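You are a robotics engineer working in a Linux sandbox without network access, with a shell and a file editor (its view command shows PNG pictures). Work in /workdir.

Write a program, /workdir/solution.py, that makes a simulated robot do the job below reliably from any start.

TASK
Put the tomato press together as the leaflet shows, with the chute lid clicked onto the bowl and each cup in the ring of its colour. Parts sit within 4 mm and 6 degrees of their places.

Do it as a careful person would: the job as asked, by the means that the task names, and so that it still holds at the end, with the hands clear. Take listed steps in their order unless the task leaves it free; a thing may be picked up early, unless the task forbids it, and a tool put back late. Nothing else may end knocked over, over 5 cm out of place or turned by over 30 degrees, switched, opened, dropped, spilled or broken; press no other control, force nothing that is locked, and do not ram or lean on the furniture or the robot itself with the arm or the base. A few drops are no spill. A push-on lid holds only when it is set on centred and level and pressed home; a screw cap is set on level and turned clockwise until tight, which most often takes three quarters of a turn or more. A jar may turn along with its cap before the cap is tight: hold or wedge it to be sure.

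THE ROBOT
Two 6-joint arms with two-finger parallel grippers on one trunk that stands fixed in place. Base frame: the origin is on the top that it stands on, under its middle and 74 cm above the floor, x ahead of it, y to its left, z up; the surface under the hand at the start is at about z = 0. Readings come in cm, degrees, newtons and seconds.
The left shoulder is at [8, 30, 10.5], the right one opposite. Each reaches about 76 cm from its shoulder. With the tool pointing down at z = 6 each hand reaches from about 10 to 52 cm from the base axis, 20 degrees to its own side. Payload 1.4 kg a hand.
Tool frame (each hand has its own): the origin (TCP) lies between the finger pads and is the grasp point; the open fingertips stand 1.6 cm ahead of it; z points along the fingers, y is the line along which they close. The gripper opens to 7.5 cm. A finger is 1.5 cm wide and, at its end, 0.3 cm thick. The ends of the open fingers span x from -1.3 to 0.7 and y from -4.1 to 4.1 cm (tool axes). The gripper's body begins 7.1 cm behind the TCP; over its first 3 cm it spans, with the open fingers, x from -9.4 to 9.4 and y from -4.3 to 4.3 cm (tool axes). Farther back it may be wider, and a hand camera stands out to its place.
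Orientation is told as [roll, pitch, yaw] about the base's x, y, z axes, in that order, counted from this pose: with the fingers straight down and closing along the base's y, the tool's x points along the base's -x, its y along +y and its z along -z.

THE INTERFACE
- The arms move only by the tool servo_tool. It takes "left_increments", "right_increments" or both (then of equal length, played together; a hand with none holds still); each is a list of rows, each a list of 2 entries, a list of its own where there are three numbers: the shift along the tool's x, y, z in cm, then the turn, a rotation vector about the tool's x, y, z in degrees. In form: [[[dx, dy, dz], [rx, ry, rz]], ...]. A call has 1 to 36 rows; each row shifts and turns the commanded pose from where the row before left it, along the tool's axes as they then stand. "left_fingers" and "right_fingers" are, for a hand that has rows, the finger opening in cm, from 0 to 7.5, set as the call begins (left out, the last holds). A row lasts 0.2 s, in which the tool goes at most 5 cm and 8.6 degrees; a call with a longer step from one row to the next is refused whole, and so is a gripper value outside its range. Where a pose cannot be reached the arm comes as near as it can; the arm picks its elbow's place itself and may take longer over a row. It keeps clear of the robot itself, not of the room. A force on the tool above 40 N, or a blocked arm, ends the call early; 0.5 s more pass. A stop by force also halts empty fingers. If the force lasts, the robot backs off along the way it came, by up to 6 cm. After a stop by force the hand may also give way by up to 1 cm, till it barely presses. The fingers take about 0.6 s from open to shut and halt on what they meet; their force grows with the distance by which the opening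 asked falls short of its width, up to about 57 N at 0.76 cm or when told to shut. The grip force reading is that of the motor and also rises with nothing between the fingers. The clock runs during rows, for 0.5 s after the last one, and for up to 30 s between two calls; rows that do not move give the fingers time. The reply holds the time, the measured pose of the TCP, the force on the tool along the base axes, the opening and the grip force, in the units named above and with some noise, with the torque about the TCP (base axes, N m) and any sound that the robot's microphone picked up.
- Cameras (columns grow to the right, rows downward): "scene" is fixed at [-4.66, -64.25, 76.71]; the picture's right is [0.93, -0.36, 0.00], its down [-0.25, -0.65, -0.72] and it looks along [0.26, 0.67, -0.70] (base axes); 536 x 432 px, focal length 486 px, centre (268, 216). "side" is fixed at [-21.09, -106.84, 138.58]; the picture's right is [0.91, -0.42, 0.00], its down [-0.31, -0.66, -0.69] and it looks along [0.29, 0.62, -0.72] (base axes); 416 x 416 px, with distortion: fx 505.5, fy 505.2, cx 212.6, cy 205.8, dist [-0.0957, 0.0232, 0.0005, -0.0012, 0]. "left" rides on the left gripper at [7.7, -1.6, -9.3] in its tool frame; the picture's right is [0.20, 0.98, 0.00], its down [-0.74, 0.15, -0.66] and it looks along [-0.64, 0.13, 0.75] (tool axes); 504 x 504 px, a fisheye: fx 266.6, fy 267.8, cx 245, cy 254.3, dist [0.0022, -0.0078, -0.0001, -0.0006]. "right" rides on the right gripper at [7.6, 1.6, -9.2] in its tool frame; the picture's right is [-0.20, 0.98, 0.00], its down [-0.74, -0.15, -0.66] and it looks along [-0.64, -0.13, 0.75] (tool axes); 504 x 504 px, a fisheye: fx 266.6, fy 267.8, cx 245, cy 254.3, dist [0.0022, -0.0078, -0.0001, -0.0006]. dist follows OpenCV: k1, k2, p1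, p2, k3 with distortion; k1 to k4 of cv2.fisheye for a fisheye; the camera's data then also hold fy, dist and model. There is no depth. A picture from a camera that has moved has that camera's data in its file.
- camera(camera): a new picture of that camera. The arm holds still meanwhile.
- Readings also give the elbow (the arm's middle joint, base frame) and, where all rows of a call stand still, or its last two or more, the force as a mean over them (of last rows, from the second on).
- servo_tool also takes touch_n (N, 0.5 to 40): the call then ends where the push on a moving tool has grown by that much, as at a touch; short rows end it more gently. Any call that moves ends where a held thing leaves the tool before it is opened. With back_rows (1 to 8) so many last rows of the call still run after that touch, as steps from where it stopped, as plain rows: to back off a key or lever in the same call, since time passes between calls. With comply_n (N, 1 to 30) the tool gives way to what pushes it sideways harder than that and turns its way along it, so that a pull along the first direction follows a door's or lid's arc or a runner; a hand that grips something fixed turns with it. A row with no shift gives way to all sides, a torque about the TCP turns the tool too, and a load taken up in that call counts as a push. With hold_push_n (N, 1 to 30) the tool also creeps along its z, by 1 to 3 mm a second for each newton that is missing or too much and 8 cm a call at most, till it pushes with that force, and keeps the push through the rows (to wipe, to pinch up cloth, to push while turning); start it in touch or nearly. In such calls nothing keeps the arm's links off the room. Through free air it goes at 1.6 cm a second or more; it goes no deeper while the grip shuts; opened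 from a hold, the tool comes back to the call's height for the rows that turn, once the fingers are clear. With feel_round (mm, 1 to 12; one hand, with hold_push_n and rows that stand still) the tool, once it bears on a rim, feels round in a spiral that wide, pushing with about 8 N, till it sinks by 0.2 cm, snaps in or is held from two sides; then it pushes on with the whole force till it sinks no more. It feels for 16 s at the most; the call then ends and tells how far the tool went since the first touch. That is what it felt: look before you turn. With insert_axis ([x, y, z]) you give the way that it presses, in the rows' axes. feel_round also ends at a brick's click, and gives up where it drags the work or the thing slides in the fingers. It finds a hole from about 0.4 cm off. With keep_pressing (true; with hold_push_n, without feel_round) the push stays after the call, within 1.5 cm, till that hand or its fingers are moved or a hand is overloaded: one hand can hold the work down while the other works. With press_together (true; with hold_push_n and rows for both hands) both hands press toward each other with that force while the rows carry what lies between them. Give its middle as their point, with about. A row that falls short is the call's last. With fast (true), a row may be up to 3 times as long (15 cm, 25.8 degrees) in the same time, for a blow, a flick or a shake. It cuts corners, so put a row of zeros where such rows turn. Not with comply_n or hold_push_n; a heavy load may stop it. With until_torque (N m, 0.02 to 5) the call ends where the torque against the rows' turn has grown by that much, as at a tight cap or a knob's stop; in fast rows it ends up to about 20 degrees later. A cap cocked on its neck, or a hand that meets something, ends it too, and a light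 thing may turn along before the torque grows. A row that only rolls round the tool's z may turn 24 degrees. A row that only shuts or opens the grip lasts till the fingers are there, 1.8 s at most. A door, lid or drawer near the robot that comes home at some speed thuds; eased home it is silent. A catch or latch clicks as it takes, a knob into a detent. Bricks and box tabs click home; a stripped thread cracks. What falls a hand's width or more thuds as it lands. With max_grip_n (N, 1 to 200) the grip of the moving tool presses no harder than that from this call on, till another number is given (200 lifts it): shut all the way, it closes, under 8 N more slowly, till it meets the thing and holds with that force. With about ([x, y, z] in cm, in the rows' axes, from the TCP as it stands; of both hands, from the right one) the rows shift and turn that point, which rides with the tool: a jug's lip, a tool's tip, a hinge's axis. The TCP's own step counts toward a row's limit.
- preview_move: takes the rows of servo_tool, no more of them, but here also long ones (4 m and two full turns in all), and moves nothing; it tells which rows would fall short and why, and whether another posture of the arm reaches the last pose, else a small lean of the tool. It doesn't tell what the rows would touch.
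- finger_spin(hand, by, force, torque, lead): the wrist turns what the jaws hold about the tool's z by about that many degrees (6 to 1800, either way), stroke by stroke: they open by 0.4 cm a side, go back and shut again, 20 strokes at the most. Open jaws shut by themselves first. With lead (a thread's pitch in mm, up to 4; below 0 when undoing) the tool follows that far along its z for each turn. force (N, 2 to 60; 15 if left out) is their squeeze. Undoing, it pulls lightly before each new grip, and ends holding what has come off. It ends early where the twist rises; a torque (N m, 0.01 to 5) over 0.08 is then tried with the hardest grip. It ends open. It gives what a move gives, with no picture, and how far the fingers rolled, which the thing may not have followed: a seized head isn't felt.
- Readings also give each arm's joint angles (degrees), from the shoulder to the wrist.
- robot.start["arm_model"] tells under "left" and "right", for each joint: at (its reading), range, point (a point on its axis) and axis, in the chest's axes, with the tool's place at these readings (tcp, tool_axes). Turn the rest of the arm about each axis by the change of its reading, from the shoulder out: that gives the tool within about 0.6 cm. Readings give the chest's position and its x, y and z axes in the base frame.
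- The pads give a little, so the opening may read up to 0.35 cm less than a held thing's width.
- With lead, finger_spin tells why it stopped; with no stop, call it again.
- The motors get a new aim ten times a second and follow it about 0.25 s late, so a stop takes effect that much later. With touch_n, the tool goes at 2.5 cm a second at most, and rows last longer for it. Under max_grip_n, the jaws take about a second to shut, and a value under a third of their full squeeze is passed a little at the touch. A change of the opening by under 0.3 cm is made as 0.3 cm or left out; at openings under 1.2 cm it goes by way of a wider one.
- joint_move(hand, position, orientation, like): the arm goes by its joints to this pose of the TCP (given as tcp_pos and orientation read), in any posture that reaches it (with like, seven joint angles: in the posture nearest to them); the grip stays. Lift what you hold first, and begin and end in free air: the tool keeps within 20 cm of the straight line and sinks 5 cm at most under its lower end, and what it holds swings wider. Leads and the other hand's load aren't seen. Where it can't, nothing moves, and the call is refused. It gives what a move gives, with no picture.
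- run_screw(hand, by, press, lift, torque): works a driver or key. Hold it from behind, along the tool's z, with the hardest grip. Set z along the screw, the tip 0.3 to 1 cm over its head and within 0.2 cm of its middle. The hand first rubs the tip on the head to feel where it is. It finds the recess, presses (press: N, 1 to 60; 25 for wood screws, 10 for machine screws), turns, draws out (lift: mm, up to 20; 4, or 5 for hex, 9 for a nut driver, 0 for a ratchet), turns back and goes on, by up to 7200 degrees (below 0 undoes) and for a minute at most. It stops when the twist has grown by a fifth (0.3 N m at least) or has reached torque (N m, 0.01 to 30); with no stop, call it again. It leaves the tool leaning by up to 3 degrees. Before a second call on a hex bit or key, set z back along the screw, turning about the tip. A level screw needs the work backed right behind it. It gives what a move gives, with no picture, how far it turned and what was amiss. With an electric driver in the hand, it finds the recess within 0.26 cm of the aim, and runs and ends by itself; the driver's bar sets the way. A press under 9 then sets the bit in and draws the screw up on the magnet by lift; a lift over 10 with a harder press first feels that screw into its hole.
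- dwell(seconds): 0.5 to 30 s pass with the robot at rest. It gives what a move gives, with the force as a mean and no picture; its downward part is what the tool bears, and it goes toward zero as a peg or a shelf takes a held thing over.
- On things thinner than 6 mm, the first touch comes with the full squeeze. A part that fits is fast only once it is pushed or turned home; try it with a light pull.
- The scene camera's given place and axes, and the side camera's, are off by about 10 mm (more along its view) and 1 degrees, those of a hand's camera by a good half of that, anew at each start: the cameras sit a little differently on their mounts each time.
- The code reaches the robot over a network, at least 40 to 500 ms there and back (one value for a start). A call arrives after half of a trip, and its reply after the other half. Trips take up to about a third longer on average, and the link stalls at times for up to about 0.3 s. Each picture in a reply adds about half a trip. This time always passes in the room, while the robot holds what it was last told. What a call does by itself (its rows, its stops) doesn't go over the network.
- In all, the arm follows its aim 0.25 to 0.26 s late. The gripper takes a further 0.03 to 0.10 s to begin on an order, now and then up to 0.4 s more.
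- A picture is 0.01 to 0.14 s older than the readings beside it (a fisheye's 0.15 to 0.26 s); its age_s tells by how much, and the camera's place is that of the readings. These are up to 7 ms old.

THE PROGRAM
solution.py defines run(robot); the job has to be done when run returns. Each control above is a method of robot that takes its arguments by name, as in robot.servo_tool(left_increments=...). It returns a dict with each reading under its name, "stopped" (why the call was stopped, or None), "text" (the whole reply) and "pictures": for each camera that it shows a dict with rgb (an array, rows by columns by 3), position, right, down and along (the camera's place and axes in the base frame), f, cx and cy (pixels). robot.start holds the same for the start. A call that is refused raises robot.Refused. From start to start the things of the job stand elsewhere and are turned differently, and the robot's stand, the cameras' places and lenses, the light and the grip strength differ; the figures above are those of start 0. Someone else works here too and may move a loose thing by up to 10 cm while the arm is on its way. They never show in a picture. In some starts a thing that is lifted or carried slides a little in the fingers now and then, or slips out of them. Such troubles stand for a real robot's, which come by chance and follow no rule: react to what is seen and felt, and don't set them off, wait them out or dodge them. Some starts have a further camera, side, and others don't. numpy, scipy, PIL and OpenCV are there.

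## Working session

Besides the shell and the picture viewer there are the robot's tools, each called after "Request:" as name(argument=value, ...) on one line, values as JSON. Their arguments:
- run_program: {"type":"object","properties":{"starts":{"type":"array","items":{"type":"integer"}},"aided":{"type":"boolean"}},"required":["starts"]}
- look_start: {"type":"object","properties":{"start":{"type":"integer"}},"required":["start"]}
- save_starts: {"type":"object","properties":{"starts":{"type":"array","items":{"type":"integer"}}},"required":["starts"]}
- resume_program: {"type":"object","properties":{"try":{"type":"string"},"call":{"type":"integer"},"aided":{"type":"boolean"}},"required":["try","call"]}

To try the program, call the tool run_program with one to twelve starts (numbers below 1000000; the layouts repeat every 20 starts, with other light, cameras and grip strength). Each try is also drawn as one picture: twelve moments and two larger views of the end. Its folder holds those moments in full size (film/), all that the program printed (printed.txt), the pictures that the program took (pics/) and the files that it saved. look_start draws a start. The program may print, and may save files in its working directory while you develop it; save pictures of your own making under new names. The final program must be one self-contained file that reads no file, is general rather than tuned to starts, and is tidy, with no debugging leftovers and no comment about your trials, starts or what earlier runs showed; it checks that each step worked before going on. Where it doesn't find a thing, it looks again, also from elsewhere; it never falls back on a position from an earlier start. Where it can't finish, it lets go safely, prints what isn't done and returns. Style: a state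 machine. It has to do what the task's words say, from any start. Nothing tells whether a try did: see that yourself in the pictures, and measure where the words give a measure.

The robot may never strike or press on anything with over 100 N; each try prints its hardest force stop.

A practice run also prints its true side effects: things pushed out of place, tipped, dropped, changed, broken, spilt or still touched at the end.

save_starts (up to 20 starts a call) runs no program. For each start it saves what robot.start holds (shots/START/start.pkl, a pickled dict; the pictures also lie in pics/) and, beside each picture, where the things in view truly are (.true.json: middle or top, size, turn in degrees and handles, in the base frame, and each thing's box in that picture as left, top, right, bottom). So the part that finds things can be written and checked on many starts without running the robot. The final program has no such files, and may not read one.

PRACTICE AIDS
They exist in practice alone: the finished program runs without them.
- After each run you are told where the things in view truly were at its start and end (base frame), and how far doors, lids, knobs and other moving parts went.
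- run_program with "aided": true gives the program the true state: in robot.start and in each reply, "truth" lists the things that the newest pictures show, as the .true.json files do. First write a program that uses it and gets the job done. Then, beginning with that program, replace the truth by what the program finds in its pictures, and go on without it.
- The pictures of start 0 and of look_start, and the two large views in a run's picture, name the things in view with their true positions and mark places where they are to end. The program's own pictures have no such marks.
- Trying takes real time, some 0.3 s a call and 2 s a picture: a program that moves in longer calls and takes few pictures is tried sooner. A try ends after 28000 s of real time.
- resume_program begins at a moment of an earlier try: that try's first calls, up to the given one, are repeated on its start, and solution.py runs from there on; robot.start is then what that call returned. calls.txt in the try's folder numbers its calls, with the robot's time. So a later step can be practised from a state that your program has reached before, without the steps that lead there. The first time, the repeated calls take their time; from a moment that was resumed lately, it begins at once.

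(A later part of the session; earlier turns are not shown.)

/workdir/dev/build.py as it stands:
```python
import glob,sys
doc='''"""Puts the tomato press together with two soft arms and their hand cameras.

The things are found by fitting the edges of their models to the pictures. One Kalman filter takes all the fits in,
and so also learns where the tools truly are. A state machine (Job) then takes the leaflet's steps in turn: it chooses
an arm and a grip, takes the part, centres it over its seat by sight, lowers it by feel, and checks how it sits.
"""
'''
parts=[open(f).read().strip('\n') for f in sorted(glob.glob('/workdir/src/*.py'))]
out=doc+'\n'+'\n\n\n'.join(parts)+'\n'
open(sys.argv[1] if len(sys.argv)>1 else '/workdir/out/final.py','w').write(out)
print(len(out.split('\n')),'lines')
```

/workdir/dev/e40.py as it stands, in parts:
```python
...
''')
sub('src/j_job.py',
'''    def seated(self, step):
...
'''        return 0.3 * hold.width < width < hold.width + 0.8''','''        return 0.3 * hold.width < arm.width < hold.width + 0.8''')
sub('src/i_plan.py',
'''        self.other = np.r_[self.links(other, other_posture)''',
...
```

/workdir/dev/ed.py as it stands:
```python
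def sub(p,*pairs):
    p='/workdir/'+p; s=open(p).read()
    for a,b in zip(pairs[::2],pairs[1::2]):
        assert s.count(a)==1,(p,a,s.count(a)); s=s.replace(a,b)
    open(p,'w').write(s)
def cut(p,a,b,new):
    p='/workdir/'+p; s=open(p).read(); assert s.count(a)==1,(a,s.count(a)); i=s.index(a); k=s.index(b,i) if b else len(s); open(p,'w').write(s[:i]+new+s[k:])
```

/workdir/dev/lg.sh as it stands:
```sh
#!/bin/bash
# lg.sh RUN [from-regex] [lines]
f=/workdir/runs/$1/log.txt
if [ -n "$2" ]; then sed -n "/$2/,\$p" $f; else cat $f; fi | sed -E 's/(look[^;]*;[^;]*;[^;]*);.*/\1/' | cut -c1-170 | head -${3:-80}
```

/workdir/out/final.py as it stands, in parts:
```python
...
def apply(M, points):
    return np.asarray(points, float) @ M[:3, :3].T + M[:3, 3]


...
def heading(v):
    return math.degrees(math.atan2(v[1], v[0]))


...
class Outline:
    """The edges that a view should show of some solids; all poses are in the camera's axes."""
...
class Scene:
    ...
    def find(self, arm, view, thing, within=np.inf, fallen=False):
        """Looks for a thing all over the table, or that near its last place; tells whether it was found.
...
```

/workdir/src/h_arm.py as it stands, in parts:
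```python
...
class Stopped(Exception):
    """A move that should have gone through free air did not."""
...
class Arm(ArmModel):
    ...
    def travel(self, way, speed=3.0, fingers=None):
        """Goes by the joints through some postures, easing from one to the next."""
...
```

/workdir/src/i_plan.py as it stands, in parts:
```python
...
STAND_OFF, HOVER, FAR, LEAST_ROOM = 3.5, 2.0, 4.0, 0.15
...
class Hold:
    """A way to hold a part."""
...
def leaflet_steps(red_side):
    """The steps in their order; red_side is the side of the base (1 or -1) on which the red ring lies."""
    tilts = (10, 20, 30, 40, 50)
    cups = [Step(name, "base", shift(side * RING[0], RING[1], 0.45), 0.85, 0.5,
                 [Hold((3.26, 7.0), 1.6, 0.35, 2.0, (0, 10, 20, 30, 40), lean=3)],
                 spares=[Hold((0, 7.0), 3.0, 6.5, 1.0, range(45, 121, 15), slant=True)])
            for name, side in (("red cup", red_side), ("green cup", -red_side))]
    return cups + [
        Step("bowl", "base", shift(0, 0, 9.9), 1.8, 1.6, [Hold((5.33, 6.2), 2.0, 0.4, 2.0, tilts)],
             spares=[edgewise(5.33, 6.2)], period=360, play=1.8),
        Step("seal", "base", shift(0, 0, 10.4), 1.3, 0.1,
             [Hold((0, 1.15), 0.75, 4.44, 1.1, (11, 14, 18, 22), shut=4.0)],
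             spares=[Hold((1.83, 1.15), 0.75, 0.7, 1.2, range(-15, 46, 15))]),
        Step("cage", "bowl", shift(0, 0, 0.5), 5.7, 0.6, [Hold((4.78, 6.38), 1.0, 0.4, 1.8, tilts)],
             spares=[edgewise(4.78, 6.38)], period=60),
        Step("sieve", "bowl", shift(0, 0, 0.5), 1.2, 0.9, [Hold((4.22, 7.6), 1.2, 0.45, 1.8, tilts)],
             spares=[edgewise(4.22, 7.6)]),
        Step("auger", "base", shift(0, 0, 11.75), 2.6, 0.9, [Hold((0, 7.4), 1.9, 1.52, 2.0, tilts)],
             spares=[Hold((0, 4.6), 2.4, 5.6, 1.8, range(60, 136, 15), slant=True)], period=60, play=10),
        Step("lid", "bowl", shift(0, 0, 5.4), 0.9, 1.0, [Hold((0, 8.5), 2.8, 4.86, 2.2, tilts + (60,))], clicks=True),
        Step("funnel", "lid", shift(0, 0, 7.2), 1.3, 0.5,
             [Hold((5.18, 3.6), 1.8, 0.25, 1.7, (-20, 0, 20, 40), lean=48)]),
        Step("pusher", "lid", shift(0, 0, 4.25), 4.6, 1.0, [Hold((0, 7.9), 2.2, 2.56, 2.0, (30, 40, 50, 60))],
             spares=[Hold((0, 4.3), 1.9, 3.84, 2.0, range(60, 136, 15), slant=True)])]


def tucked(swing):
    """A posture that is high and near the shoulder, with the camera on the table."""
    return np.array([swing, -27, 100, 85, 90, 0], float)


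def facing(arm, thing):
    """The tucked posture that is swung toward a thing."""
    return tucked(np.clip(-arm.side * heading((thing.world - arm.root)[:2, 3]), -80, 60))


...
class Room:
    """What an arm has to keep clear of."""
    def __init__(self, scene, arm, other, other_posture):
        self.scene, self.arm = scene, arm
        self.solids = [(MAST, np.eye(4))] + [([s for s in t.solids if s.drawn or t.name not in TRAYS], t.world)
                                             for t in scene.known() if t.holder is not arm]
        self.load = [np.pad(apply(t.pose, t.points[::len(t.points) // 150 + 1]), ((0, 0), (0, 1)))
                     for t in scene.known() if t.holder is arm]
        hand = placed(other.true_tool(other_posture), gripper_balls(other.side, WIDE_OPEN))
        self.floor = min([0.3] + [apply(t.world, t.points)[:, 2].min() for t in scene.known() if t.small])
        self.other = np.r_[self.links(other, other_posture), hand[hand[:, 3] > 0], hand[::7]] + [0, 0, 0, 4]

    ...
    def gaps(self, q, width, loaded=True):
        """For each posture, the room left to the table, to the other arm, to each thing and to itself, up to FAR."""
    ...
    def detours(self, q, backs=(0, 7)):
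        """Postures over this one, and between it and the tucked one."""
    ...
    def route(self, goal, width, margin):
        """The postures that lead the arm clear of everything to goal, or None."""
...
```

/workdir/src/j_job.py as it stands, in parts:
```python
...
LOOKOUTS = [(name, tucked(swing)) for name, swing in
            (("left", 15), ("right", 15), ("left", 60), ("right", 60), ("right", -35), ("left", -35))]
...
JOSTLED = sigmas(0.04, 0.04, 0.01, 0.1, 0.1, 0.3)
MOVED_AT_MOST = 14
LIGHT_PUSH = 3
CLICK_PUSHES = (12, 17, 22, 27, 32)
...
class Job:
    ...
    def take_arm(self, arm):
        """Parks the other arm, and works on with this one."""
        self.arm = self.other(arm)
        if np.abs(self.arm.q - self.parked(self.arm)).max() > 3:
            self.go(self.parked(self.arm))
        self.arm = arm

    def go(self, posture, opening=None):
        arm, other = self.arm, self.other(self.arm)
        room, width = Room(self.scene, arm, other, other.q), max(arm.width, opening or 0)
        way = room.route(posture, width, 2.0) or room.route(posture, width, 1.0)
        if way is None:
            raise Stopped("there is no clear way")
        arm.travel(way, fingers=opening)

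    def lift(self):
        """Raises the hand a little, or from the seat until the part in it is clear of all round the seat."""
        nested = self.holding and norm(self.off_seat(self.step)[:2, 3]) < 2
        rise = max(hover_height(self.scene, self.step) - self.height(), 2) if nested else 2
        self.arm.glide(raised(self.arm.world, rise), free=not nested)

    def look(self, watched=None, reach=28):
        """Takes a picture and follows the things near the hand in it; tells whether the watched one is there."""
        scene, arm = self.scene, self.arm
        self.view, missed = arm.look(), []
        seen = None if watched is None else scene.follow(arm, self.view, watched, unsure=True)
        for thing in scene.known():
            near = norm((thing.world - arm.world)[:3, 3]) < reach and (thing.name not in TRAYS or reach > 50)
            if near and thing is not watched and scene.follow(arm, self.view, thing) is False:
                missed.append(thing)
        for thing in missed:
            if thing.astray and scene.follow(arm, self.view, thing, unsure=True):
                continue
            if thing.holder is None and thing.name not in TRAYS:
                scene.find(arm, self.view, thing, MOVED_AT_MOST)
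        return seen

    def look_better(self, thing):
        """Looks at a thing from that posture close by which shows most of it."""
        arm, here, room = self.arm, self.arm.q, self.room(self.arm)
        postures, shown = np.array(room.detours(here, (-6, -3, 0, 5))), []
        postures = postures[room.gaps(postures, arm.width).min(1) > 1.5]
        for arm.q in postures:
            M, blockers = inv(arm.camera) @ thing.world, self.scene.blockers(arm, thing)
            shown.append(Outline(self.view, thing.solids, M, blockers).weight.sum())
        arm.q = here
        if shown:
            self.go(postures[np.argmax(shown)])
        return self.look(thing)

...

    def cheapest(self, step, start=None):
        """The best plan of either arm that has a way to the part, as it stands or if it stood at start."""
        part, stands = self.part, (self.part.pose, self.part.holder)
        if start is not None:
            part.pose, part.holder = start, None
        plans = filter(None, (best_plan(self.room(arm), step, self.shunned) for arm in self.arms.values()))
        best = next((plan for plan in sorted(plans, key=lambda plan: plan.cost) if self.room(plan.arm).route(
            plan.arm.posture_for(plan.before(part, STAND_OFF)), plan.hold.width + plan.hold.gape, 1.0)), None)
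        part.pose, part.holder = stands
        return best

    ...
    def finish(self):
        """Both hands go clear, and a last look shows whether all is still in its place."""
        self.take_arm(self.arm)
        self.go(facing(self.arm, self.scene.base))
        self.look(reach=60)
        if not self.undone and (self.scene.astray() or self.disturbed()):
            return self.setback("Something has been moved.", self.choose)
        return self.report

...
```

```bash
cd /workdir/dev && export OMP_NUM_THREADS=1 OPENBLAS_NUM_THREADS=1 && cat > e42.py <<'E'
from ed import *
sub('src/i_plan.py',
'''    """The tucked posture that is swung toward a thing."""
    return tucked(np.clip(-arm.side * heading((thing.world - arm.root)[:2, 3]), -80, 60))
''','''    """Tucked postures: the first is swung toward a thing, the others ever farther outward."""
    swing = np.clip(-arm.side * heading((thing.world - arm.root)[:2, 3]), -80, 60)
    return [tucked(outward) for outward in np.arange(swing, -81, -12)]
''',
'''[Hold((0, 1.15), 0.75, 4.44, 1.1, (11, 14, 18, 22), shut=4.0)]''','''[Hold((0, 1.15), 0.87, 4.44, 1.1, (11, 14, 18, 22), shut=4.0)]''',
'''        self.floor = min([0.3] + [apply(t.world, t.points)[:, 2].min() for t in scene.known() if t.small])
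''','''        feet = [apply(t.world, t.points)[:, 2].min() for t in scene.known() if t.small]
        self.floor = min(feet + [0.3]) - LEAST_ROOM
''')
cut('src/j_job.py','    def go(self, posture, opening=None):','    def lift(self):','''    def way_to(self, posture, width):
        other = self.other(self.arm)
        room = Room(self.scene, self.arm, other, other.q)
        return room.route(posture, width, 2.0) or room.route(posture, width, 1.0)

    def go(self, posture, opening=None):
        way = self.way_to(posture, max(self.arm.width, opening or 0))
        if way is None:
            raise Stopped("there is no clear way")
        self.arm.travel(way, fingers=opening)

''')
cut('src/j_job.py','    def look_better(self, thing):','    def cheapest(self, step, start=None):','''    def look_from(self, postures, watched=None, reach=60):
        """Looks from the first of these postures that is well clear of everything and has a clear way to it."""
        arm = self.arm
        roomy = self.room(arm).gaps(np.array(postures), arm.width).min(1) > 2
        ways = (self.way_to(posture, arm.width) for posture in itertools.compress(postures, roomy))
        if way := next(filter(None, ways), None):
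            arm.travel(way)
        return self.look(watched, reach)

    def look_better(self, thing):
        """Looks at a thing from that posture close by which shows most of it."""
        arm, here, shown = self.arm, self.arm.q, []
        postures = np.array(self.room(arm).detours(here, (-6, -3, 0, 5)))
        for arm.q in postures:
            M, blockers = inv(arm.camera) @ thing.world, self.scene.blockers(arm, thing)
            shown.append(Outline(self.view, thing.solids, M, blockers).weight.sum())
        arm.q = here
        return self.look_from(postures[np.argsort(shown)[::-1]], thing, NEAR)

    def search(self, thing):
        """Looks for a thing in the last picture, from above, and from the lookouts; tells whether it was found."""
        scene, known = self.scene, thing.pose is not None
        if known and scene.find(self.arm, self.view, thing, MOVED_AT_MOST, fallen=True):
            return True
        lookouts = [(self.arm.name, facing(self.arm, thing))] if known else []
        lookouts += [(name, [posture]) for name, posture in LOOKOUTS if name == self.arm.name]
        lookouts += [(name, [posture]) for name, posture in LOOKOUTS if name != self.arm.name and not self.holding]
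        for name, postures in lookouts:
            self.take_arm(self.arms[name])
            seen = self.look_from(postures, thing if known else None)
            if scene.find(self.arm, self.view, thing, fallen=True) or seen:
                return True
        return False

''')
sub('src/j_job.py',
'def look(self, watched=None, reach=28):','def look(self, watched=None, reach=NEAR):',
'def look_from(self, postures, watched=None, reach=60):','def look_from(self, postures, watched=None, reach=ALL_ROUND):',
'(thing.name not in TRAYS or reach > 50)','(thing.name not in TRAYS or reach > NEAR)',
'''        self.go(facing(self.arm, self.scene.base))
        self.look(reach=60)
''','''        self.look_from(facing(self.arm, self.scene.base))
''',
'MOVED_AT_MOST = 14\n','MOVED_AT_MOST, NEAR, ALL_ROUND = 14, 28, 60\n')
E
python e42.py; cd ..; dev/lg.sh 023_start0 '^enter.*auger' 50 | cut -c1-190; dev/lg.sh 023_start8 '^enter.*funnel' 30 | cut -c1-190
```

```text
enter #297 auger 1061s
    move#298 r n5 err -0.03 -0.18 -0.19 dq 0.6 F [5.7, 7.0, 3.9] w 1.48
  look77#299 r True auger 0.62/85 d0.03 a0.1; green cup 0.75/89 d0.18 a0.1; base 0.81/97 d0.12 a0.2
     inhand -0.01 0.06 -0.14 3.50 -0.03 2.06 | off seat 0.20 -0.33 3.09 tilt 0.8 yaw -120.0
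     truth 0.28 -0.41 18.80 [14.9, 22.6] tilt 2 yaw -130.0 | est 0.18 -0.29 18.54 yaw -120
    move#300 r n2 err -0.09 -0.06 -0.21 dq 0.5 F [3.4, 5.5, 2.6] w 1.48
    move#301 r n2 err -0.07 0.08 -0.05 dq 0.2 F [5.0, 6.5, 3.7] w 1.48
    move#302 r n2 err 0.09 -0.02 -0.06 dq 0.1 F [-1.4, 1.0, -2.8] w 1.48
lower #302 auger 1074s
    move#303 r n6 err -0.09 0.09 0.31 dq 0.2 F [5.4, 5.6, 3.7] w 1.48 push 0
    move#304 r n2 err -0.03 -0.01 0.03 dq 0.6 F [0.0, -0.2, 6.0] w 1.48 push 3
    move#305 r n5 err -0.11 -0.15 1.48 dq 1.8 F [2.3, 2.2, 2.8] w 1.48 push 0
    move#306 r n5 err -0.12 -0.11 1.29 dq 1.4 F [-5.5, -6.3, 2.6] w 1.48 push 3
feel #306 auger 1091s
    move#307 r n8 err -0.06 -0.05 0.35 dq 0.3 F [-3.2, -2.6, 0.4] w 1.48 push 3
    move#308 r n8 err -0.13 -0.03 0.31 dq 0.7 F [-5.9, -6.0, -1.3] w 1.48 push 3
    move#309 r n8 err -0.24 0.01 0.24 dq 0.6 F [-5.4, -5.8, -1.1] w 1.48 push 3
    move#310 r n8 err -0.35 -0.01 0.20 dq 0.6 F [-5.7, -4.8, -0.7] w 1.48 push 3
    move#311 r n11 err -0.06 0.13 -1.11 dq 1.0 F [-5.0, -3.3, -4.8] w 1.48 push 3
lower #311 auger 1122s
release #311 auger 1123s
    fingers 2.32 -> 2.28 0.0
    move#313 r n6 err 0.13 0.14 0.25 dq 0.7 F [-7.5, -6.1, -6.0] w 2.28 push 0.0
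check #313 auger 1126s
  look78#314 r True auger 0.80/47 d0.22 a2.0; green cup 0.70/85 d0.20 a0.3; base 0.85/90 d0.16 a0.4
     off seat 0.04 0.02 -0.03 tilt 1.8 yaw -125.9
     truth 0.01 0.01 15.60 [11.9, 19.3] tilt 0 yaw -123.0 | est -0.08 0.02 15.42 yaw -126
!! auger: it doesn't sit right
choose #314 auger 1128s
  plan left tilt 30 drop 0.0 cost 8.6
reach #314 auger 1129s
    move#316 r n36 err 0.15 -0.06 0.06 dq 0.4 F [2.4, 0.0, 3.3] w 2.28
    move#317 l n32 err -0.20 -0.18 -0.08 dq 0.6 F [-2.2, 3.7, -4.8] w 3.54
  look79#318 l True auger 0.67/85 d0.22 a0.6; red cup 0.60/32 d0.13 a0.2; base 0.80/72 d0.04 a0.0
     off seat 0.15 -0.05 0.02 tilt 1.4 yaw -124.3
     truth 0.01 0.01 15.60 [11.9, 19.3] tilt 0 yaw -123.0 | est 0.06 -0.04 15.47 yaw -124
  plan left tilt 30 drop 0.0 cost 8.5
grasp #318 auger 1149s
    move#319 l n4 err -0.15 0.11 0.10 dq 0.3 F [4.0, -0.4, 2.3] w 3.54
  look80#320 l True auger 0.64/82 d0.03 a0.2; green cup 0.55/15 d0.06 a0.0; red cup 0.69/38 d0.06 a0.1
     off seat 0.14 -0.07 0.03 tilt 1.3 yaw -123.8
     truth 0.01 0.01 15.60 [11.9, 19.3] tilt 0 yaw -123.0 | est 0.06 -0.05 15.47 yaw -124
    move#321 l n3 err 0.08 -0.24 -0.09 dq 0.5 F [0.8, 1.4, 2.5] w 3.54
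    move#322 l n2 err 0.05 -0.03 -0.14 dq 0.2 F [4.1, -2.8, 2.8] w 3.54
    move#323 l n5 err -0.10 -0.08 0.08 dq 0.4 F [4.6, -3.1, 3.9] w 3.54 push 0.0
    move#324 l n2 err 0.04 0.01 0.10 dq 0.3 F [-4.9, 2.7, -3.5] w 3.54
    fingers 0.00 -> 1.48 57.0
    move#326 l n11 err 0.03 0.00 -0.18 dq 0.7 F [-5.1, 3.6, -6.8] w 1.48 push 0.0
  look81#327 l True auger 0.68/160 d0.15 a1.1; red cup 0.64/28 d0.17 a0.2; base 0.80/76 d0.04 a0.2
     inhand 0.09 0.03 -0.09 0.40 -1.11 -0.71 | off seat 0.06 -0.14 5.38 tilt 1.5 yaw -124.7
enter #296 funnel 1060s
    move#297 l n3 err -0.02 -0.20 0.01 dq 0.5 F [4.5, 1.6, 4.5] w 0.15
  look83#298 l True funnel 0.61/237 d0.03 a0.1; bowl 0.69/75 d0.11 a0.2; lid 0.58/193 d0.11 a0.2
     inhand -0.07 0.14 -0.03 0.83 0.78 0.13 | off seat 0.18 0.06 2.16 tilt 0.6 yaw -100.5
     truth 0.00 -0.09 26.70 [24.8, 28.5] tilt 0 yaw -115.0 | est 0.03 -0.09 26.57 yaw -141
    move#299 l n2 err 0.08 -0.12 0.04 dq 0.6 F [3.9, 2.3, 3.7] w 0.15
    move#300 l n2 err -0.01 -0.09 -0.09 dq 0.2 F [-3.2, -1.8, -5.6] w 0.15
    move#301 l n2 err -0.02 -0.04 -0.08 dq 0.3 F [-1.6, -1.3, -3.6] w 0.15
lower #301 funnel 1072s
    move#302 l n6 err 0.01 -0.08 0.27 dq 0.3 F [4.7, 0.7, 2.7] w 0.15 push 0
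    move#303 l n2 err 0.06 0.02 -0.17 dq 0.3 F [0.7, -0.2, 3.3] w 0.15 push 3
release #303 funnel 1081s
    fingers 1.05 -> 1.06 0.6
    move#305 l n5 err 0.06 -0.01 -0.12 dq 0.6 F [-3.1, -3.9, -4.2] w 1.03 push 0.0
check #305 funnel 1088s
  look84#306 l True funnel 0.75/233 d0.49 a12.6; bowl 0.68/75 d0.11 a0.0; lid 0.53/181 d0.09 a0.1
     off seat -0.03 0.14 0.47 tilt 12.6 yaw -99.5
     truth -0.50 -0.06 25.00 [21.7, 28.3] tilt 12 yaw -112.0 | est -0.48 0.02 24.86 yaw -140
!! funnel: it doesn't sit right
choose #306 funnel 1090s
  plan left tilt 51 drop 1.1 cost 10.9
reach #306 funnel 1091s
    move#307 l n7 err -0.05 -0.03 -0.02 dq 0.8 F [2.6, 2.3, 3.3] w 1.94
  look85#308 l True funnel 0.71/219 d0.11 a0.0; bowl 0.70/76 d0.02 a0.1; lid 0.58/169 d0.06 a0.3
     off seat -0.01 0.18 0.47 tilt 12.3 yaw -99.5
     truth -0.50 -0.06 25.00 [21.7, 28.3] tilt 12 yaw -112.0 | est -0.46 0.05 24.86 yaw -140
  plan left tilt 51 drop 1.1 cost 11.1
grasp #308 funnel 1097s
    move#309 l n4 err -0.07 -0.09 -0.11 dq 0.6 F [1.0, 4.0, 4.1] w 1.94
  look86#310 l True funnel 0.70/222 d0.11 a0.3; green cup 0.64/50 d0.20 a0.1; bowl 0.67/80 d0.05 a0.1
```

```bash
cd /workdir && echo '{}' > dev/cfg.json; python dev/build.py out/final.py; awk 'length>120' out/final.py
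```

```text
2185 lines
```

Request:
run_program(starts=[48,52,38,39,40,41,42,43,44,45,53,56], aided=true)

```text
start 48: the program ran to its end; ended at 504 s after 226 calls; force stops 0; side effects: none; picture: runs/024_start48/film.png
truly, at the start (base frame, cm): tomato press base middle [33.2, 18.8, 7.5], turned -86.0 degrees; green skin cup middle [25.9, -7.4, 3.9], turned 85.0 degrees; red sauce cup middle [30.6, -19.0, 3.9], turned 130.0 degrees; press bowl middle [35.8, 56.2, 3.5], turned -92.0 degrees; shaft seal middle [19.0, 40.7, 1.0], turned -38.0 degrees; wiper cage middle [36.2, 40.6, 3.6], turned -92.0 degrees; sieve basket middle [19.4, 60.5, 4.2], turned -51.0 degrees; press auger middle [10.6, -11.3, 3.7], turned -142.0 degrees; feed funnel middle [46.0, -21.7, 2.2], turned 152.0 degrees; tomato pusher middle [20.6, 47.8, 4.4], turned -92.0 degrees; chute lid middle [39.2, -4.6, 4.7], turned 149.0 degrees; press leaflet middle [59.8, 26.9, 13.3], turned -87.0 degrees; white drying tray middle [35.6, -10.6, 0.6], turned -86.0 degrees; green drying tray middle [29.4, 49.2, 0.6], turned -92.0 degrees
truly, at the end (base frame, cm): tomato press base middle [33.2, 18.8, 7.5], turned -86.0 degrees; green skin cup middle [26.5, 24.1, 4.0], turned 116.0 degrees; red sauce cup middle [27.1, 12.6, 4.0], turned 147.0 degrees; press bowl middle [35.8, 19.0, 13.1], turned -87.0 degrees; shaft seal middle [36.2, 19.1, 11.1], turned -1.0 degrees; wiper cage middle [36.3, 18.9, 13.7], turned -147.0 degrees; sieve basket middle [36.3, 19.0, 14.3], turned -128.0 degrees; press auger middle [36.2, 19.1, 15.6], turned -86.0 degrees; feed funnel middle [36.3, 19.1, 24.5], turned 150.0 degrees; tomato pusher middle [36.2, 19.1, 23.7], turned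 133.0 degrees; chute lid middle [36.3, 19.0, 19.7], turned 171.0 degrees; green drying tray middle [29.4, 49.2, 0.6], turned -92.0 degrees; press leaflet middle [59.8, 26.9, 13.3], turned -87.0 degrees; white drying tray middle [35.6, -10.6, 0.6], turned -86.0 degrees
The press is put together.

start 52: the program ran to its end; ended at 511 s after 243 calls; force stops 0; side effects: none; picture: runs/024_start52/film.png
truly, at the start (base frame, cm): tomato press base middle [27.0, 18.9, 7.5], turned -87.0 degrees; green skin cup middle [29.2, -3.6, 3.9], turned -137.0 degrees; red sauce cup middle [31.8, -15.5, 3.9], turned -77.0 degrees; press bowl middle [37.6, 55.9, 3.5], turned -86.0 degrees; shaft seal middle [23.9, 40.0, 1.0], turned 170.0 degrees; wiper cage middle [35.4, 40.8, 3.6], turned -23.0 degrees; sieve basket middle [22.6, 56.5, 4.2], turned -86.0 degrees; press auger middle [29.5, -24.5, 4.1], turned -82.0 degrees; feed funnel middle [46.2, -23.6, 2.2], turned -5.0 degrees; tomato pusher middle [21.1, 47.5, 4.4], turned -78.0 degrees; chute lid middle [42.6, -7.3, 4.7], turned 5.0 degrees; white drying tray middle [36.6, -13.4, 0.6], turned -82.0 degrees; press leaflet middle [60.4, 20.6, 13.3], turned -86.0 degrees; green drying tray middle [31.9, 48.3, 0.6], turned -86.0 degrees
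truly, at the end (base frame, cm): tomato press base middle [27.0, 18.9, 7.5], turned -87.0 degrees; green skin cup middle [20.4, 24.4, 4.0], turned -144.0 degrees; red sauce cup middle [20.9, 12.9, 4.0], turned -71.0 degrees; press bowl middle [29.6, 19.0, 13.1], turned -87.0 degrees; shaft seal middle [30.0, 19.1, 11.1], turned 49.0 degrees; wiper cage middle [30.1, 19.0, 13.7], turned -86.0 degrees; sieve basket middle [29.9, 19.0, 14.3], turned -176.0 degrees; press auger middle [30.0, 19.1, 15.6], turned -87.0 degrees; feed funnel middle [30.0, 19.1, 24.5], turned 103.0 degrees; tomato pusher middle [30.0, 19.0, 23.7], turned 134.0 degrees; chute lid middle [30.1, 19.0, 19.7], turned 5.0 degrees; green drying tray middle [31.9, 48.3, 0.6], turned -86.0 degrees; white drying tray middle [36.6, -13.4, 0.6], turned -82.0 degrees; press leaflet middle [60.4, 20.6, 13.3], turned -86.0 degrees
The press is put together.

start 38: the program ran to its end; ended at 617 s after 236 calls; force stops 0; side effects: none; picture: runs/024_start38/film.png
truly, at the start (base frame, cm): tomato press base middle [33.3, 18.6, 7.5], turned -87.0 degrees; green skin cup middle [26.9, -1.4, 3.9], turned -104.0 degrees; red sauce cup middle [27.0, -13.2, 3.9], turned -85.0 degrees; press bowl middle [35.3, 55.8, 3.5], turned -8.0 degrees; shaft seal middle [22.2, 38.0, 1.0], turned -88.0 degrees; wiper cage middle [32.8, 39.8, 3.6], turned 101.0 degrees; sieve basket middle [21.6, 56.8, 4.2], turned -88.0 degrees; press auger middle [8.7, -9.0, 3.7], turned -107.0 degrees; feed funnel middle [40.9, -23.1, 2.2], turned -162.0 degrees; tomato pusher middle [21.9, 46.4, 4.4], turned -88.0 degrees; chute lid middle [41.6, -4.4, 4.7], turned -85.0 degrees; green drying tray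 middle [30.7, 48.3, 0.6], turned -88.0 degrees; white drying tray middle [35.5, -12.4, 0.6], turned -85.0 degrees
truly, at the end (base frame, cm): tomato press base middle [33.3, 18.6, 7.5], turned -87.0 degrees; green skin cup middle [26.6, 24.0, 4.0], turned -81.0 degrees; red sauce cup middle [27.1, 12.4, 4.0], turned -92.0 degrees; press bowl middle [35.8, 18.7, 13.1], turned -88.0 degrees; shaft seal middle [36.3, 18.7, 11.1], turned -35.0 degrees; wiper cage middle [36.2, 18.7, 13.7], turned 92.0 degrees; sieve basket middle [36.3, 18.6, 14.3], turned 164.0 degrees; press auger middle [36.3, 18.7, 15.6], turned -26.0 degrees; feed funnel middle [36.1, 18.7, 24.5], turned -140.0 degrees; tomato pusher middle [36.1, 18.7, 23.7], turned 135.0 degrees; chute lid middle [36.2, 18.7, 19.7], turned -57.0 degrees; green drying tray middle [30.7, 48.3, 0.6], turned -88.0 degrees; white drying tray middle [35.5, -12.4, 0.6], turned -85.0 degrees; press leaflet middle [58.6, 30.6, 13.3], turned -87.0 degrees
The press is put together.

start 39: the program ran to its end; ended at 690 s after 312 calls; force stops 0; side effects: none; picture: runs/024_start39/film.png
truly, at the start (base frame, cm): tomato press base middle [33.2, 8.8, 7.5], turned -86.0 degrees; green skin cup middle [26.2, -15.4, 3.9], turned -83.0 degrees; red sauce cup middle [30.4, -30.6, 3.9], turned 72.0 degrees; press bowl middle [37.6, 45.9, 3.5], turned -86.0 degrees; shaft seal middle [28.4, 25.3, 1.0], turned -175.0 degrees; wiper cage middle [39.4, 30.4, 3.6], turned -86.0 degrees; sieve basket middle [21.3, 49.1, 4.2], turned -111.0 degrees; press auger middle [16.2, -27.7, 3.7], turned -110.0 degrees; feed funnel middle [43.6, -31.1, 2.2], turned -83.0 degrees; tomato pusher middle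 [23.2, 36.2, 4.4], turned -86.0 degrees; chute lid middle [41.7, -16.0, 4.7], turned -83.0 degrees; white drying tray middle [35.9, -24.2, 0.6], turned -83.0 degrees; green drying tray middle [31.9, 38.3, 0.6], turned -86.0 degrees; press leaflet middle [59.3, 8.9, 13.3], turned -90.0 degrees
truly, at the end (base frame, cm): tomato press base middle [33.2, 8.8, 7.5], turned -86.0 degrees; green skin cup middle [26.5, 14.2, 4.0], turned -71.0 degrees; red sauce cup middle [27.2, 2.8, 4.0], turned 88.0 degrees; press bowl middle [35.7, 9.0, 13.1], turned -87.0 degrees; shaft seal middle [36.1, 9.0, 11.1], turned 149.0 degrees; wiper cage middle [36.1, 9.0, 13.7], turned -147.0 degrees; sieve basket middle [36.1, 9.0, 14.3], turned 106.0 degrees; press auger middle [36.2, 9.0, 15.6], turned -86.0 degrees; feed funnel middle [36.1, 9.0, 24.5], turned -79.0 degrees; tomato pusher middle [36.1, 8.9, 23.7], turned -123.0 degrees; chute lid middle [36.1, 9.0, 19.7], turned -63.0 degrees; white drying tray middle [35.9, -24.2, 0.6], turned -83.0 degrees; green drying tray middle [31.9, 38.3, 0.6], turned -86.0 degrees
seal: it left the fingers over its seat
seal: it isn't to be seen on its seat
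seal: as it is held, it can't be set on its seat
auger: no grip takes it from where it is to its seat
The press is put together.

start 40: the program ran to its end; ended at 634 s after 259 calls; force stops 0; side effects: none; picture: runs/024_start40/film.png
truly, at the start (base frame, cm): tomato press base middle [33.2, 8.8, 7.5], turned -86.0 degrees; green skin cup middle [21.4, -11.8, 3.9], turned 87.0 degrees; red sauce cup middle [24.9, -22.2, 3.9], turned -86.0 degrees; press bowl middle [37.2, 46.3, 3.5], turned -86.0 degrees; shaft seal middle [23.4, 28.2, 1.0], turned -86.0 degrees; wiper cage middle [38.1, 30.5, 3.6], turned 17.0 degrees; sieve basket middle [19.8, 45.9, 4.2], turned -115.0 degrees; press auger middle [22.9, -34.3, 4.1], turned -12.0 degrees; feed funnel middle [40.6, -29.0, 2.2], turned -86.0 degrees; tomato pusher middle [20.9, 35.2, 4.4], turned 107.0 degrees; chute lid middle [36.8, -15.9, 4.7], turned 91.0 degrees; white drying tray middle [33.3, -21.7, 0.6], turned -86.0 degrees; green drying tray middle [31.5, 38.7, 0.6], turned -86.0 degrees; press leaflet middle [60.4, 10.5, 13.3], turned -86.0 degrees
truly, at the end (base frame, cm): tomato press base middle [33.2, 8.8, 7.5], turned -86.0 degrees; green skin cup middle [26.6, 14.3, 4.0], turned 111.0 degrees; red sauce cup middle [27.1, 2.7, 4.0], turned -100.0 degrees; press bowl middle [35.9, 9.0, 13.1], turned -87.0 degrees; shaft seal middle [29.0, 21.0, 2.1], turned -60.0 degrees; wiper cage middle [38.1, 30.5, 3.6], turned 17.0 degrees; sieve basket middle [19.8, 45.9, 4.2], turned -115.0 degrees; press auger middle [22.9, -34.3, 4.1], turned -12.0 degrees; feed funnel middle [40.6, -29.0, 2.2], turned -86.0 degrees; tomato pusher middle [20.9, 35.2, 4.4], turned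 107.0 degrees; chute lid middle [36.8, -15.9, 4.7], turned 91.0 degrees; white drying tray middle [33.3, -21.7, 0.6], turned -86.0 degrees; green drying tray middle [31.5, 38.7, 0.6], turned -86.0 degrees; press leaflet middle [60.4, 10.5, 13.3], turned -86.0 degrees
seal: it left the fingers over its seat
seal: it isn't to be seen on its seat
seal: it isn't in the fingers
seal: it isn't in the fingers
seal: it isn't in the fingers
seal: it isn't in the fingers
seal: it isn't in the fingers
seal: it isn't in the fingers
seal: it isn't in the fingers
seal: it isn't in the fingers
seal: it isn't in the fingers
seal: it isn't in the fingers
seal: it isn't in the fingers
seal: it isn't in the fingers
Not put in place: seal, cage, sieve, auger, lid, funnel, pusher.

start 41: the program ran to its end; ended at 626 s after 288 calls; force stops 0; side effects: none; picture: runs/024_start41/film.png
truly, at the start (base frame, cm): tomato press base middle [33.2, 8.8, 7.5], turned -86.0 degrees; green skin cup middle [29.0, -13.0, 3.9], turned -136.0 degrees; red sauce cup middle [27.8, -24.3, 3.9], turned -86.0 degrees; press bowl middle [35.0, 46.7, 3.5], turned -83.0 degrees; shaft seal middle [25.7, 26.6, 1.0], turned -17.0 degrees; wiper cage middle [36.2, 29.5, 3.6], turned -164.0 degrees; sieve basket middle [20.0, 46.5, 4.2], turned -83.0 degrees; press auger middle [18.1, -31.3, 3.7], turned 160.0 degrees; feed funnel middle [47.3, -34.6, 2.2], turned -105.0 degrees; tomato pusher middle [21.2, 36.2, 4.4], turned -83.0 degrees; chute lid middle [42.6, -15.8, 4.7], turned -86.0 degrees; white drying tray middle [36.4, -23.7, 0.6], turned -86.0 degrees; green drying tray middle [29.8, 38.8, 0.6], turned -83.0 degrees; press leaflet middle [60.1, 9.8, 13.3], turned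 -90.0 degrees
truly, at the end (base frame, cm): tomato press base middle [33.2, 8.8, 7.5], turned -86.0 degrees; green skin cup middle [26.3, 14.1, 4.0], turned -120.0 degrees; red sauce cup middle [27.3, 2.7, 4.0], turned -79.0 degrees; press bowl middle [35.8, 9.1, 13.1], turned -87.0 degrees; shaft seal middle [36.3, 9.0, 11.1], turned 53.0 degrees; wiper cage middle [36.3, 9.1, 13.7], turned -147.0 degrees; sieve basket middle [36.2, 9.1, 14.3], turned 135.0 degrees; press auger middle [36.2, 9.0, 15.6], turned -87.0 degrees; feed funnel middle [36.2, 9.1, 24.5], turned -10.0 degrees; tomato pusher middle [36.2, 9.0, 23.7], turned -115.0 degrees; chute lid middle [36.2, 9.1, 19.7], turned -67.0 degrees; white drying tray middle [36.4, -23.7, 0.6], turned -86.0 degrees; green drying tray middle [29.8, 38.8, 0.6], turned -83.0 degrees
auger: no grip takes it from where it is to its seat
funnel: it doesn't go onto its seat
The press is put together.

start 42: the program ran to its end; ended at 468 s after 223 calls; force stops 0; side effects: none; picture: runs/024_start42/film.png
truly, at the start (base frame, cm): tomato press base middle [33.2, -1.2, 7.5], turned -86.0 degrees; green skin cup middle [27.8, -20.4, 3.9], turned 24.0 degrees; red sauce cup middle [25.0, -31.8, 3.9], turned -92.0 degrees; press bowl middle [37.6, 35.9, 3.5], turned -86.0 degrees; shaft seal middle [28.7, 18.8, 1.0], turned 92.0 degrees; wiper cage middle [39.4, 20.4, 3.6], turned -86.0 degrees; sieve basket middle [21.1, 39.3, 4.2], turned -156.0 degrees; press auger middle [27.6, -42.5, 4.1], turned 72.0 degrees; feed funnel middle [42.5, -44.1, 2.2], turned 13.0 degrees; tomato pusher middle [19.9, 18.9, 4.4], turned -151.0 degrees; chute lid middle [40.6, -25.0, 4.7], turned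 -92.0 degrees; white drying tray middle [33.5, -32.1, 0.6], turned -92.0 degrees; green drying tray middle [31.9, 28.3, 0.6], turned -86.0 degrees; press leaflet middle [60.1, -0.1, 13.3], turned -90.0 degrees
truly, at the end (base frame, cm): tomato press base middle [33.2, -1.2, 7.5], turned -86.0 degrees; green skin cup middle [26.6, 4.2, 4.0], turned 82.0 degrees; red sauce cup middle [27.3, -7.3, 4.0], turned -86.0 degrees; press bowl middle [35.7, -1.0, 13.1], turned -87.0 degrees; shaft seal middle [36.2, -0.9, 11.1], turned 24.0 degrees; wiper cage middle [36.1, -1.1, 13.7], turned -86.0 degrees; sieve basket middle [36.3, -1.0, 14.3], turned 53.0 degrees; press auger middle [36.3, -1.0, 15.6], turned -147.0 degrees; feed funnel middle [36.2, -1.0, 24.5], turned 108.0 degrees; tomato pusher middle [36.1, -0.9, 23.7], turned -171.0 degrees; chute lid middle [36.1, -0.9, 19.7], turned -76.0 degrees; green drying tray middle [31.9, 28.3, 0.6], turned -86.0 degrees; white drying tray middle [33.5, -32.1, 0.6], turned -92.0 degrees
The press is put together.

start 43: the program ran to its end; ended at 666 s after 288 calls; force stops 0; side effects: none; picture: runs/024_start43/film.png
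truly, at the start (base frame, cm): tomato press base middle [33.2, 18.8, 7.5], turned -86.0 degrees; green skin cup middle [27.1, -4.9, 3.9], turned -84.0 degrees; red sauce cup middle [27.9, -18.0, 3.9], turned 29.0 degrees; press bowl middle [38.2, 55.5, 3.5], turned -88.0 degrees; shaft seal middle [20.3, 35.6, 1.0], turned -45.0 degrees; wiper cage middle [36.0, 40.2, 3.6], turned -84.0 degrees; sieve basket middle [23.2, 56.6, 4.2], turned -88.0 degrees; press auger middle [11.2, -17.2, 3.7], turned 180.0 degrees; feed funnel middle [44.9, -24.0, 2.2], turned 172.0 degrees; tomato pusher middle [23.5, 46.3, 4.4], turned -88.0 degrees; chute lid middle [42.6, -6.0, 4.7], turned -84.0 degrees; white drying tray middle [36.5, -14.0, 0.6], turned -84.0 degrees; press leaflet middle [59.8, 22.6, 13.3], turned -90.0 degrees; green drying tray middle [32.3, 48.1, 0.6], turned -88.0 degrees
truly, at the end (base frame, cm): tomato press base middle [33.2, 18.8, 7.5], turned -86.0 degrees; green skin cup middle [26.4, 24.1, 4.0], turned -57.0 degrees; red sauce cup middle [27.2, 12.7, 4.0], turned 26.0 degrees; press bowl middle [35.8, 19.1, 13.1], turned -87.0 degrees; shaft seal middle [36.2, 19.0, 11.1], turned -2.0 degrees; wiper cage middle [36.1, 19.1, 13.7], turned -148.0 degrees; sieve basket middle [36.3, 19.0, 14.3], turned -163.0 degrees; press auger middle [36.3, 19.0, 15.6], turned -86.0 degrees; feed funnel middle [36.2, 19.1, 24.5], turned -177.0 degrees; tomato pusher middle [36.2, 19.2, 23.7], turned 140.0 degrees; chute lid middle [36.2, 19.1, 19.7], turned -65.0 degrees; green drying tray middle [32.3, 48.1, 0.6], turned -88.0 degrees; white drying tray middle [36.5, -14.0, 0.6], turned -84.0 degrees; press leaflet middle [59.8, 22.6, 13.3], turned -90.0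 degrees
seal: no grip takes it from where it is to its seat
seal: it left the fingers over its seat
seal: it isn't to be seen on its seat
seal: it doesn't go onto its seat
seal: it left the fingers over its seat
The press is put together.

start 44: the program ran to its end; ended at 512 s after 249 calls; force stops 0; side effects: none; picture: runs/024_start44/film.png
truly, at the start (base frame, cm): tomato press base middle [32.6, 9.0, 7.5], turned -88.0 degrees; green skin cup middle [23.5, -14.1, 3.9], turned 12.0 degrees; red sauce cup middle [26.9, -25.3, 3.9], turned -86.0 degrees; press bowl middle [37.6, 45.8, 3.5], turned -86.0 degrees; shaft seal middle [30.1, 35.5, 1.0], turned 173.0 degrees; wiper cage middle [39.4, 30.3, 3.6], turned -86.0 degrees; sieve basket middle [20.4, 46.6, 4.2], turned 71.0 degrees; press auger middle [30.7, -34.9, 4.1], turned -86.0 degrees; feed funnel middle [45.4, -33.3, 2.2], turned 41.0 degrees; tomato pusher middle [20.2, 26.4, 4.4], turned 22.0 degrees; chute lid middle [41.7, -16.9, 4.7], turned -86.0 degrees; white drying tray middle [35.4, -24.7, 0.6], turned -86.0 degrees; green drying tray middle [31.9, 38.2, 0.6], turned -86.0 degrees; press leaflet middle [60.4, 10.5, 13.3], turned -86.0 degrees
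truly, at the end (base frame, cm): tomato press base middle [32.6, 9.0, 7.5], turned -88.0 degrees; green skin cup middle [26.0, 14.5, 4.0], turned 38.0 degrees; red sauce cup middle [26.5, 3.1, 4.0], turned -91.0 degrees; press bowl middle [35.3, 9.1, 13.1], turned -89.0 degrees; wiper cage middle [35.8, 9.1, 13.7], turned -89.0 degrees; sieve basket middle [35.6, 9.1, 14.3], turned -74.0 degrees; press auger middle [35.7, 9.1, 15.6], turned -88.0 degrees; feed funnel middle [35.7, 9.1, 24.5], turned 146.0 degrees; tomato pusher middle [35.8, 9.1, 23.7], turned 8.0 degrees; chute lid middle [35.7, 9.1, 19.7], turned -66.0 degrees; white drying tray middle [35.4, -24.7, 0.6], turned -86.0 degrees; green drying tray middle [31.9, 38.2, 0.6], turned -86.0 degrees
The press is put together.

start 45: the program ran to its end; ended at 504 s after 251 calls; force stops 0; side effects: none; picture: runs/024_start45/film.png
truly, at the start (base frame, cm): tomato press base middle [32.3, 14.0, 7.5], turned -86.0 degrees; green skin cup middle [24.0, -11.4, 3.9], turned 67.0 degrees; red sauce cup middle [31.8, -29.9, 3.9], turned -170.0 degrees; press bowl middle [37.6, 50.9, 3.5], turned -86.0 degrees; shaft seal middle [22.1, 34.8, 1.0], turned -175.0 degrees; wiper cage middle [39.4, 35.4, 3.6], turned -86.0 degrees; sieve basket middle [22.6, 51.5, 4.2], turned -86.0 degrees; press auger middle [16.4, -24.1, 3.7], turned 120.0 degrees; feed funnel middle [47.4, -27.6, 2.2], turned -85.0 degrees; tomato pusher middle [23.2, 41.2, 4.4], turned -86.0 degrees; chute lid middle [41.4, -9.6, 4.7], turned -84.0 degrees; white drying tray middle [35.3, -17.6, 0.6], turned -84.0 degrees; green drying tray middle [31.9, 43.3, 0.6], turned -86.0 degrees; press leaflet middle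 [60.5, 16.1, 13.3], turned -91.0 degrees
truly, at the end (base frame, cm): tomato press base middle [32.3, 14.0, 7.5], turned -86.0 degrees; green skin cup middle [25.5, 19.3, 4.0], turned 92.0 degrees; red sauce cup middle [26.3, 7.9, 4.0], turned -137.0 degrees; press bowl middle [34.8, 14.2, 13.1], turned -87.0 degrees; shaft seal middle [35.3, 14.1, 11.1], turned 117.0 degrees; wiper cage middle [35.4, 14.2, 13.7], turned -147.0 degrees; sieve basket middle [35.3, 14.2, 14.3], turned 154.0 degrees; press auger middle [35.3, 14.2, 15.6], turned -142.0 degrees; feed funnel middle [35.3, 14.3, 24.5], turned -94.0 degrees; tomato pusher middle [35.2, 14.3, 23.7], turned 140.0 degrees; chute lid middle [35.3, 14.3, 19.7], turned -69.0 degrees; green drying tray middle [31.9, 43.3, 0.6], turned -86.0 degrees; white drying tray middle [35.3, -17.6, 0.6], turned -84.0 degrees; press leaflet middle [60.5, 16.1, 13.3], turned -91.0 degrees
seal: no grip takes it from where it is to its seat
The press is put together.

start 53: the program ran to its end; ended at 539 s after 256 calls; force stops 0; side effects: none; picture: runs/024_start53/film.png
truly, at the start (base frame, cm): tomato press base middle [32.0, 8.5, 7.5], turned -87.0 degrees; green skin cup middle [24.1, -13.2, 3.9], turned -81.0 degrees; red sauce cup middle [25.7, -23.1, 3.9], turned -81.0 degrees; press bowl middle [36.4, 48.3, 3.5], turned -87.0 degrees; shaft seal middle [22.4, 30.3, 1.0], turned -87.0 degrees; wiper cage middle [33.2, 30.8, 3.6], turned -123.0 degrees; sieve basket middle [21.0, 52.0, 4.2], turned -2.0 degrees; press auger middle [25.1, -35.5, 4.1], turned -171.0 degrees; feed funnel middle [38.6, -28.3, 2.2], turned -65.0 degrees; tomato pusher middle [20.3, 37.6, 4.4],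 turned 137.0 degrees; chute lid middle [39.7, -13.4, 4.7], turned -81.0 degrees; white drying tray middle [34.1, -21.8, 0.6], turned -81.0 degrees; green drying tray middle [30.7, 40.8, 0.6], turned -87.0 degrees; press leaflet middle [60.1, 15.8, 13.3], turned -90.0 degrees
truly, at the end (base frame, cm): tomato press base middle [32.0, 8.5, 7.5], turned -87.0 degrees; green skin cup middle [25.4, 13.9, 4.0], turned -57.0 degrees; red sauce cup middle [26.0, 2.5, 4.0], turned -102.0 degrees; press bowl middle [34.6, 8.6, 13.1], turned -88.0 degrees; shaft seal middle [35.0, 8.6, 11.1], turned -4.0 degrees; wiper cage middle [35.0, 8.7, 13.7], turned -88.0 degrees; sieve basket middle [34.9, 8.6, 14.3], turned -127.0 degrees; press auger middle [35.0, 8.6, 15.6], turned -27.0 degrees; feed funnel middle [35.1, 8.6, 24.5], turned -59.0 degrees; tomato pusher middle [35.1, 8.7, 23.7], turned 17.0 degrees; chute lid middle [35.1, 8.6, 19.7], turned -73.0 degrees; white drying tray middle [34.1, -21.8, 0.6], turned -81.0 degrees; green drying tray middle [30.7, 40.8, 0.6], turned -87.0 degrees; press leaflet middle [60.1, 15.8, 13.3], turned -90.0 degrees
The press is put together.

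start 56: the program ran to its end; ended at 530 s after 247 calls; force stops 0; side effects: none; picture: runs/024_start56/film.png
truly, at the start (base frame, cm): tomato press base middle [38.2, -26.2, 7.5], turned -86.0 degrees; green skin cup middle [35.3, -46.2, 3.9], turned 172.0 degrees; red sauce cup middle [12.5, -56.9, 3.5], turned 176.0 degrees; press bowl middle [43.1, 13.3, 3.6], turned -131.0 degrees; shaft seal middle [35.1, -8.8, 1.0], turned 90.0 degrees; wiper cage middle [44.4, -4.6, 3.6], turned -86.0 degrees; sieve basket middle [27.6, 11.5, 4.2], turned -86.0 degrees; press auger middle [33.2, -69.3, 4.1], turned -10.0 degrees; feed funnel middle [45.0, -66.0, 2.2], turned 86.0 degrees; tomato pusher middle [27.9, -8.7, 4.4], turned 48.0 degrees; chute lid middle [47.5, -48.7, 4.7], turned -85.0 degrees; green drying tray middle [36.9, 3.3, 0.6], turned -86.0 degrees; white drying tray middle [41.4, -56.7, 0.6], turned -85.0 degrees
truly, at the end (base frame, cm): tomato press base middle [38.2, -26.2, 7.5], turned -86.0 degrees; green skin cup middle [31.5, -20.8, 4.0], turned -144.0 degrees; red sauce cup middle [32.2, -32.5, 4.0], turned -85.0 degrees; press bowl middle [40.8, -26.1, 13.1], turned -87.0 degrees; shaft seal middle [41.2, -26.1, 11.1], turned 69.0 degrees; wiper cage middle [41.3, -26.0, 13.7], turned -87.0 degrees; sieve basket middle [41.1, -26.0, 14.3], turned -146.0 degrees; press auger middle [41.2, -26.0, 15.6], turned 34.0 degrees; feed funnel middle [41.1, -26.0, 24.5], turned 131.0 degrees; tomato pusher middle [41.1, -26.0, 23.7], turned 67.0 degrees; chute lid middle [41.2, -26.0, 19.7], turned -59.0 degrees; white drying tray middle [41.4, -56.7, 0.6], turned -85.0 degrees; green drying tray middle [36.9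, 3.3, 0.6], turned -86.0 degrees; press leaflet middle [65.2, -25.9, 13.3], turned -90.0 degrees
bowl: no grip takes it from where it is to its seat
The press is put together.
```

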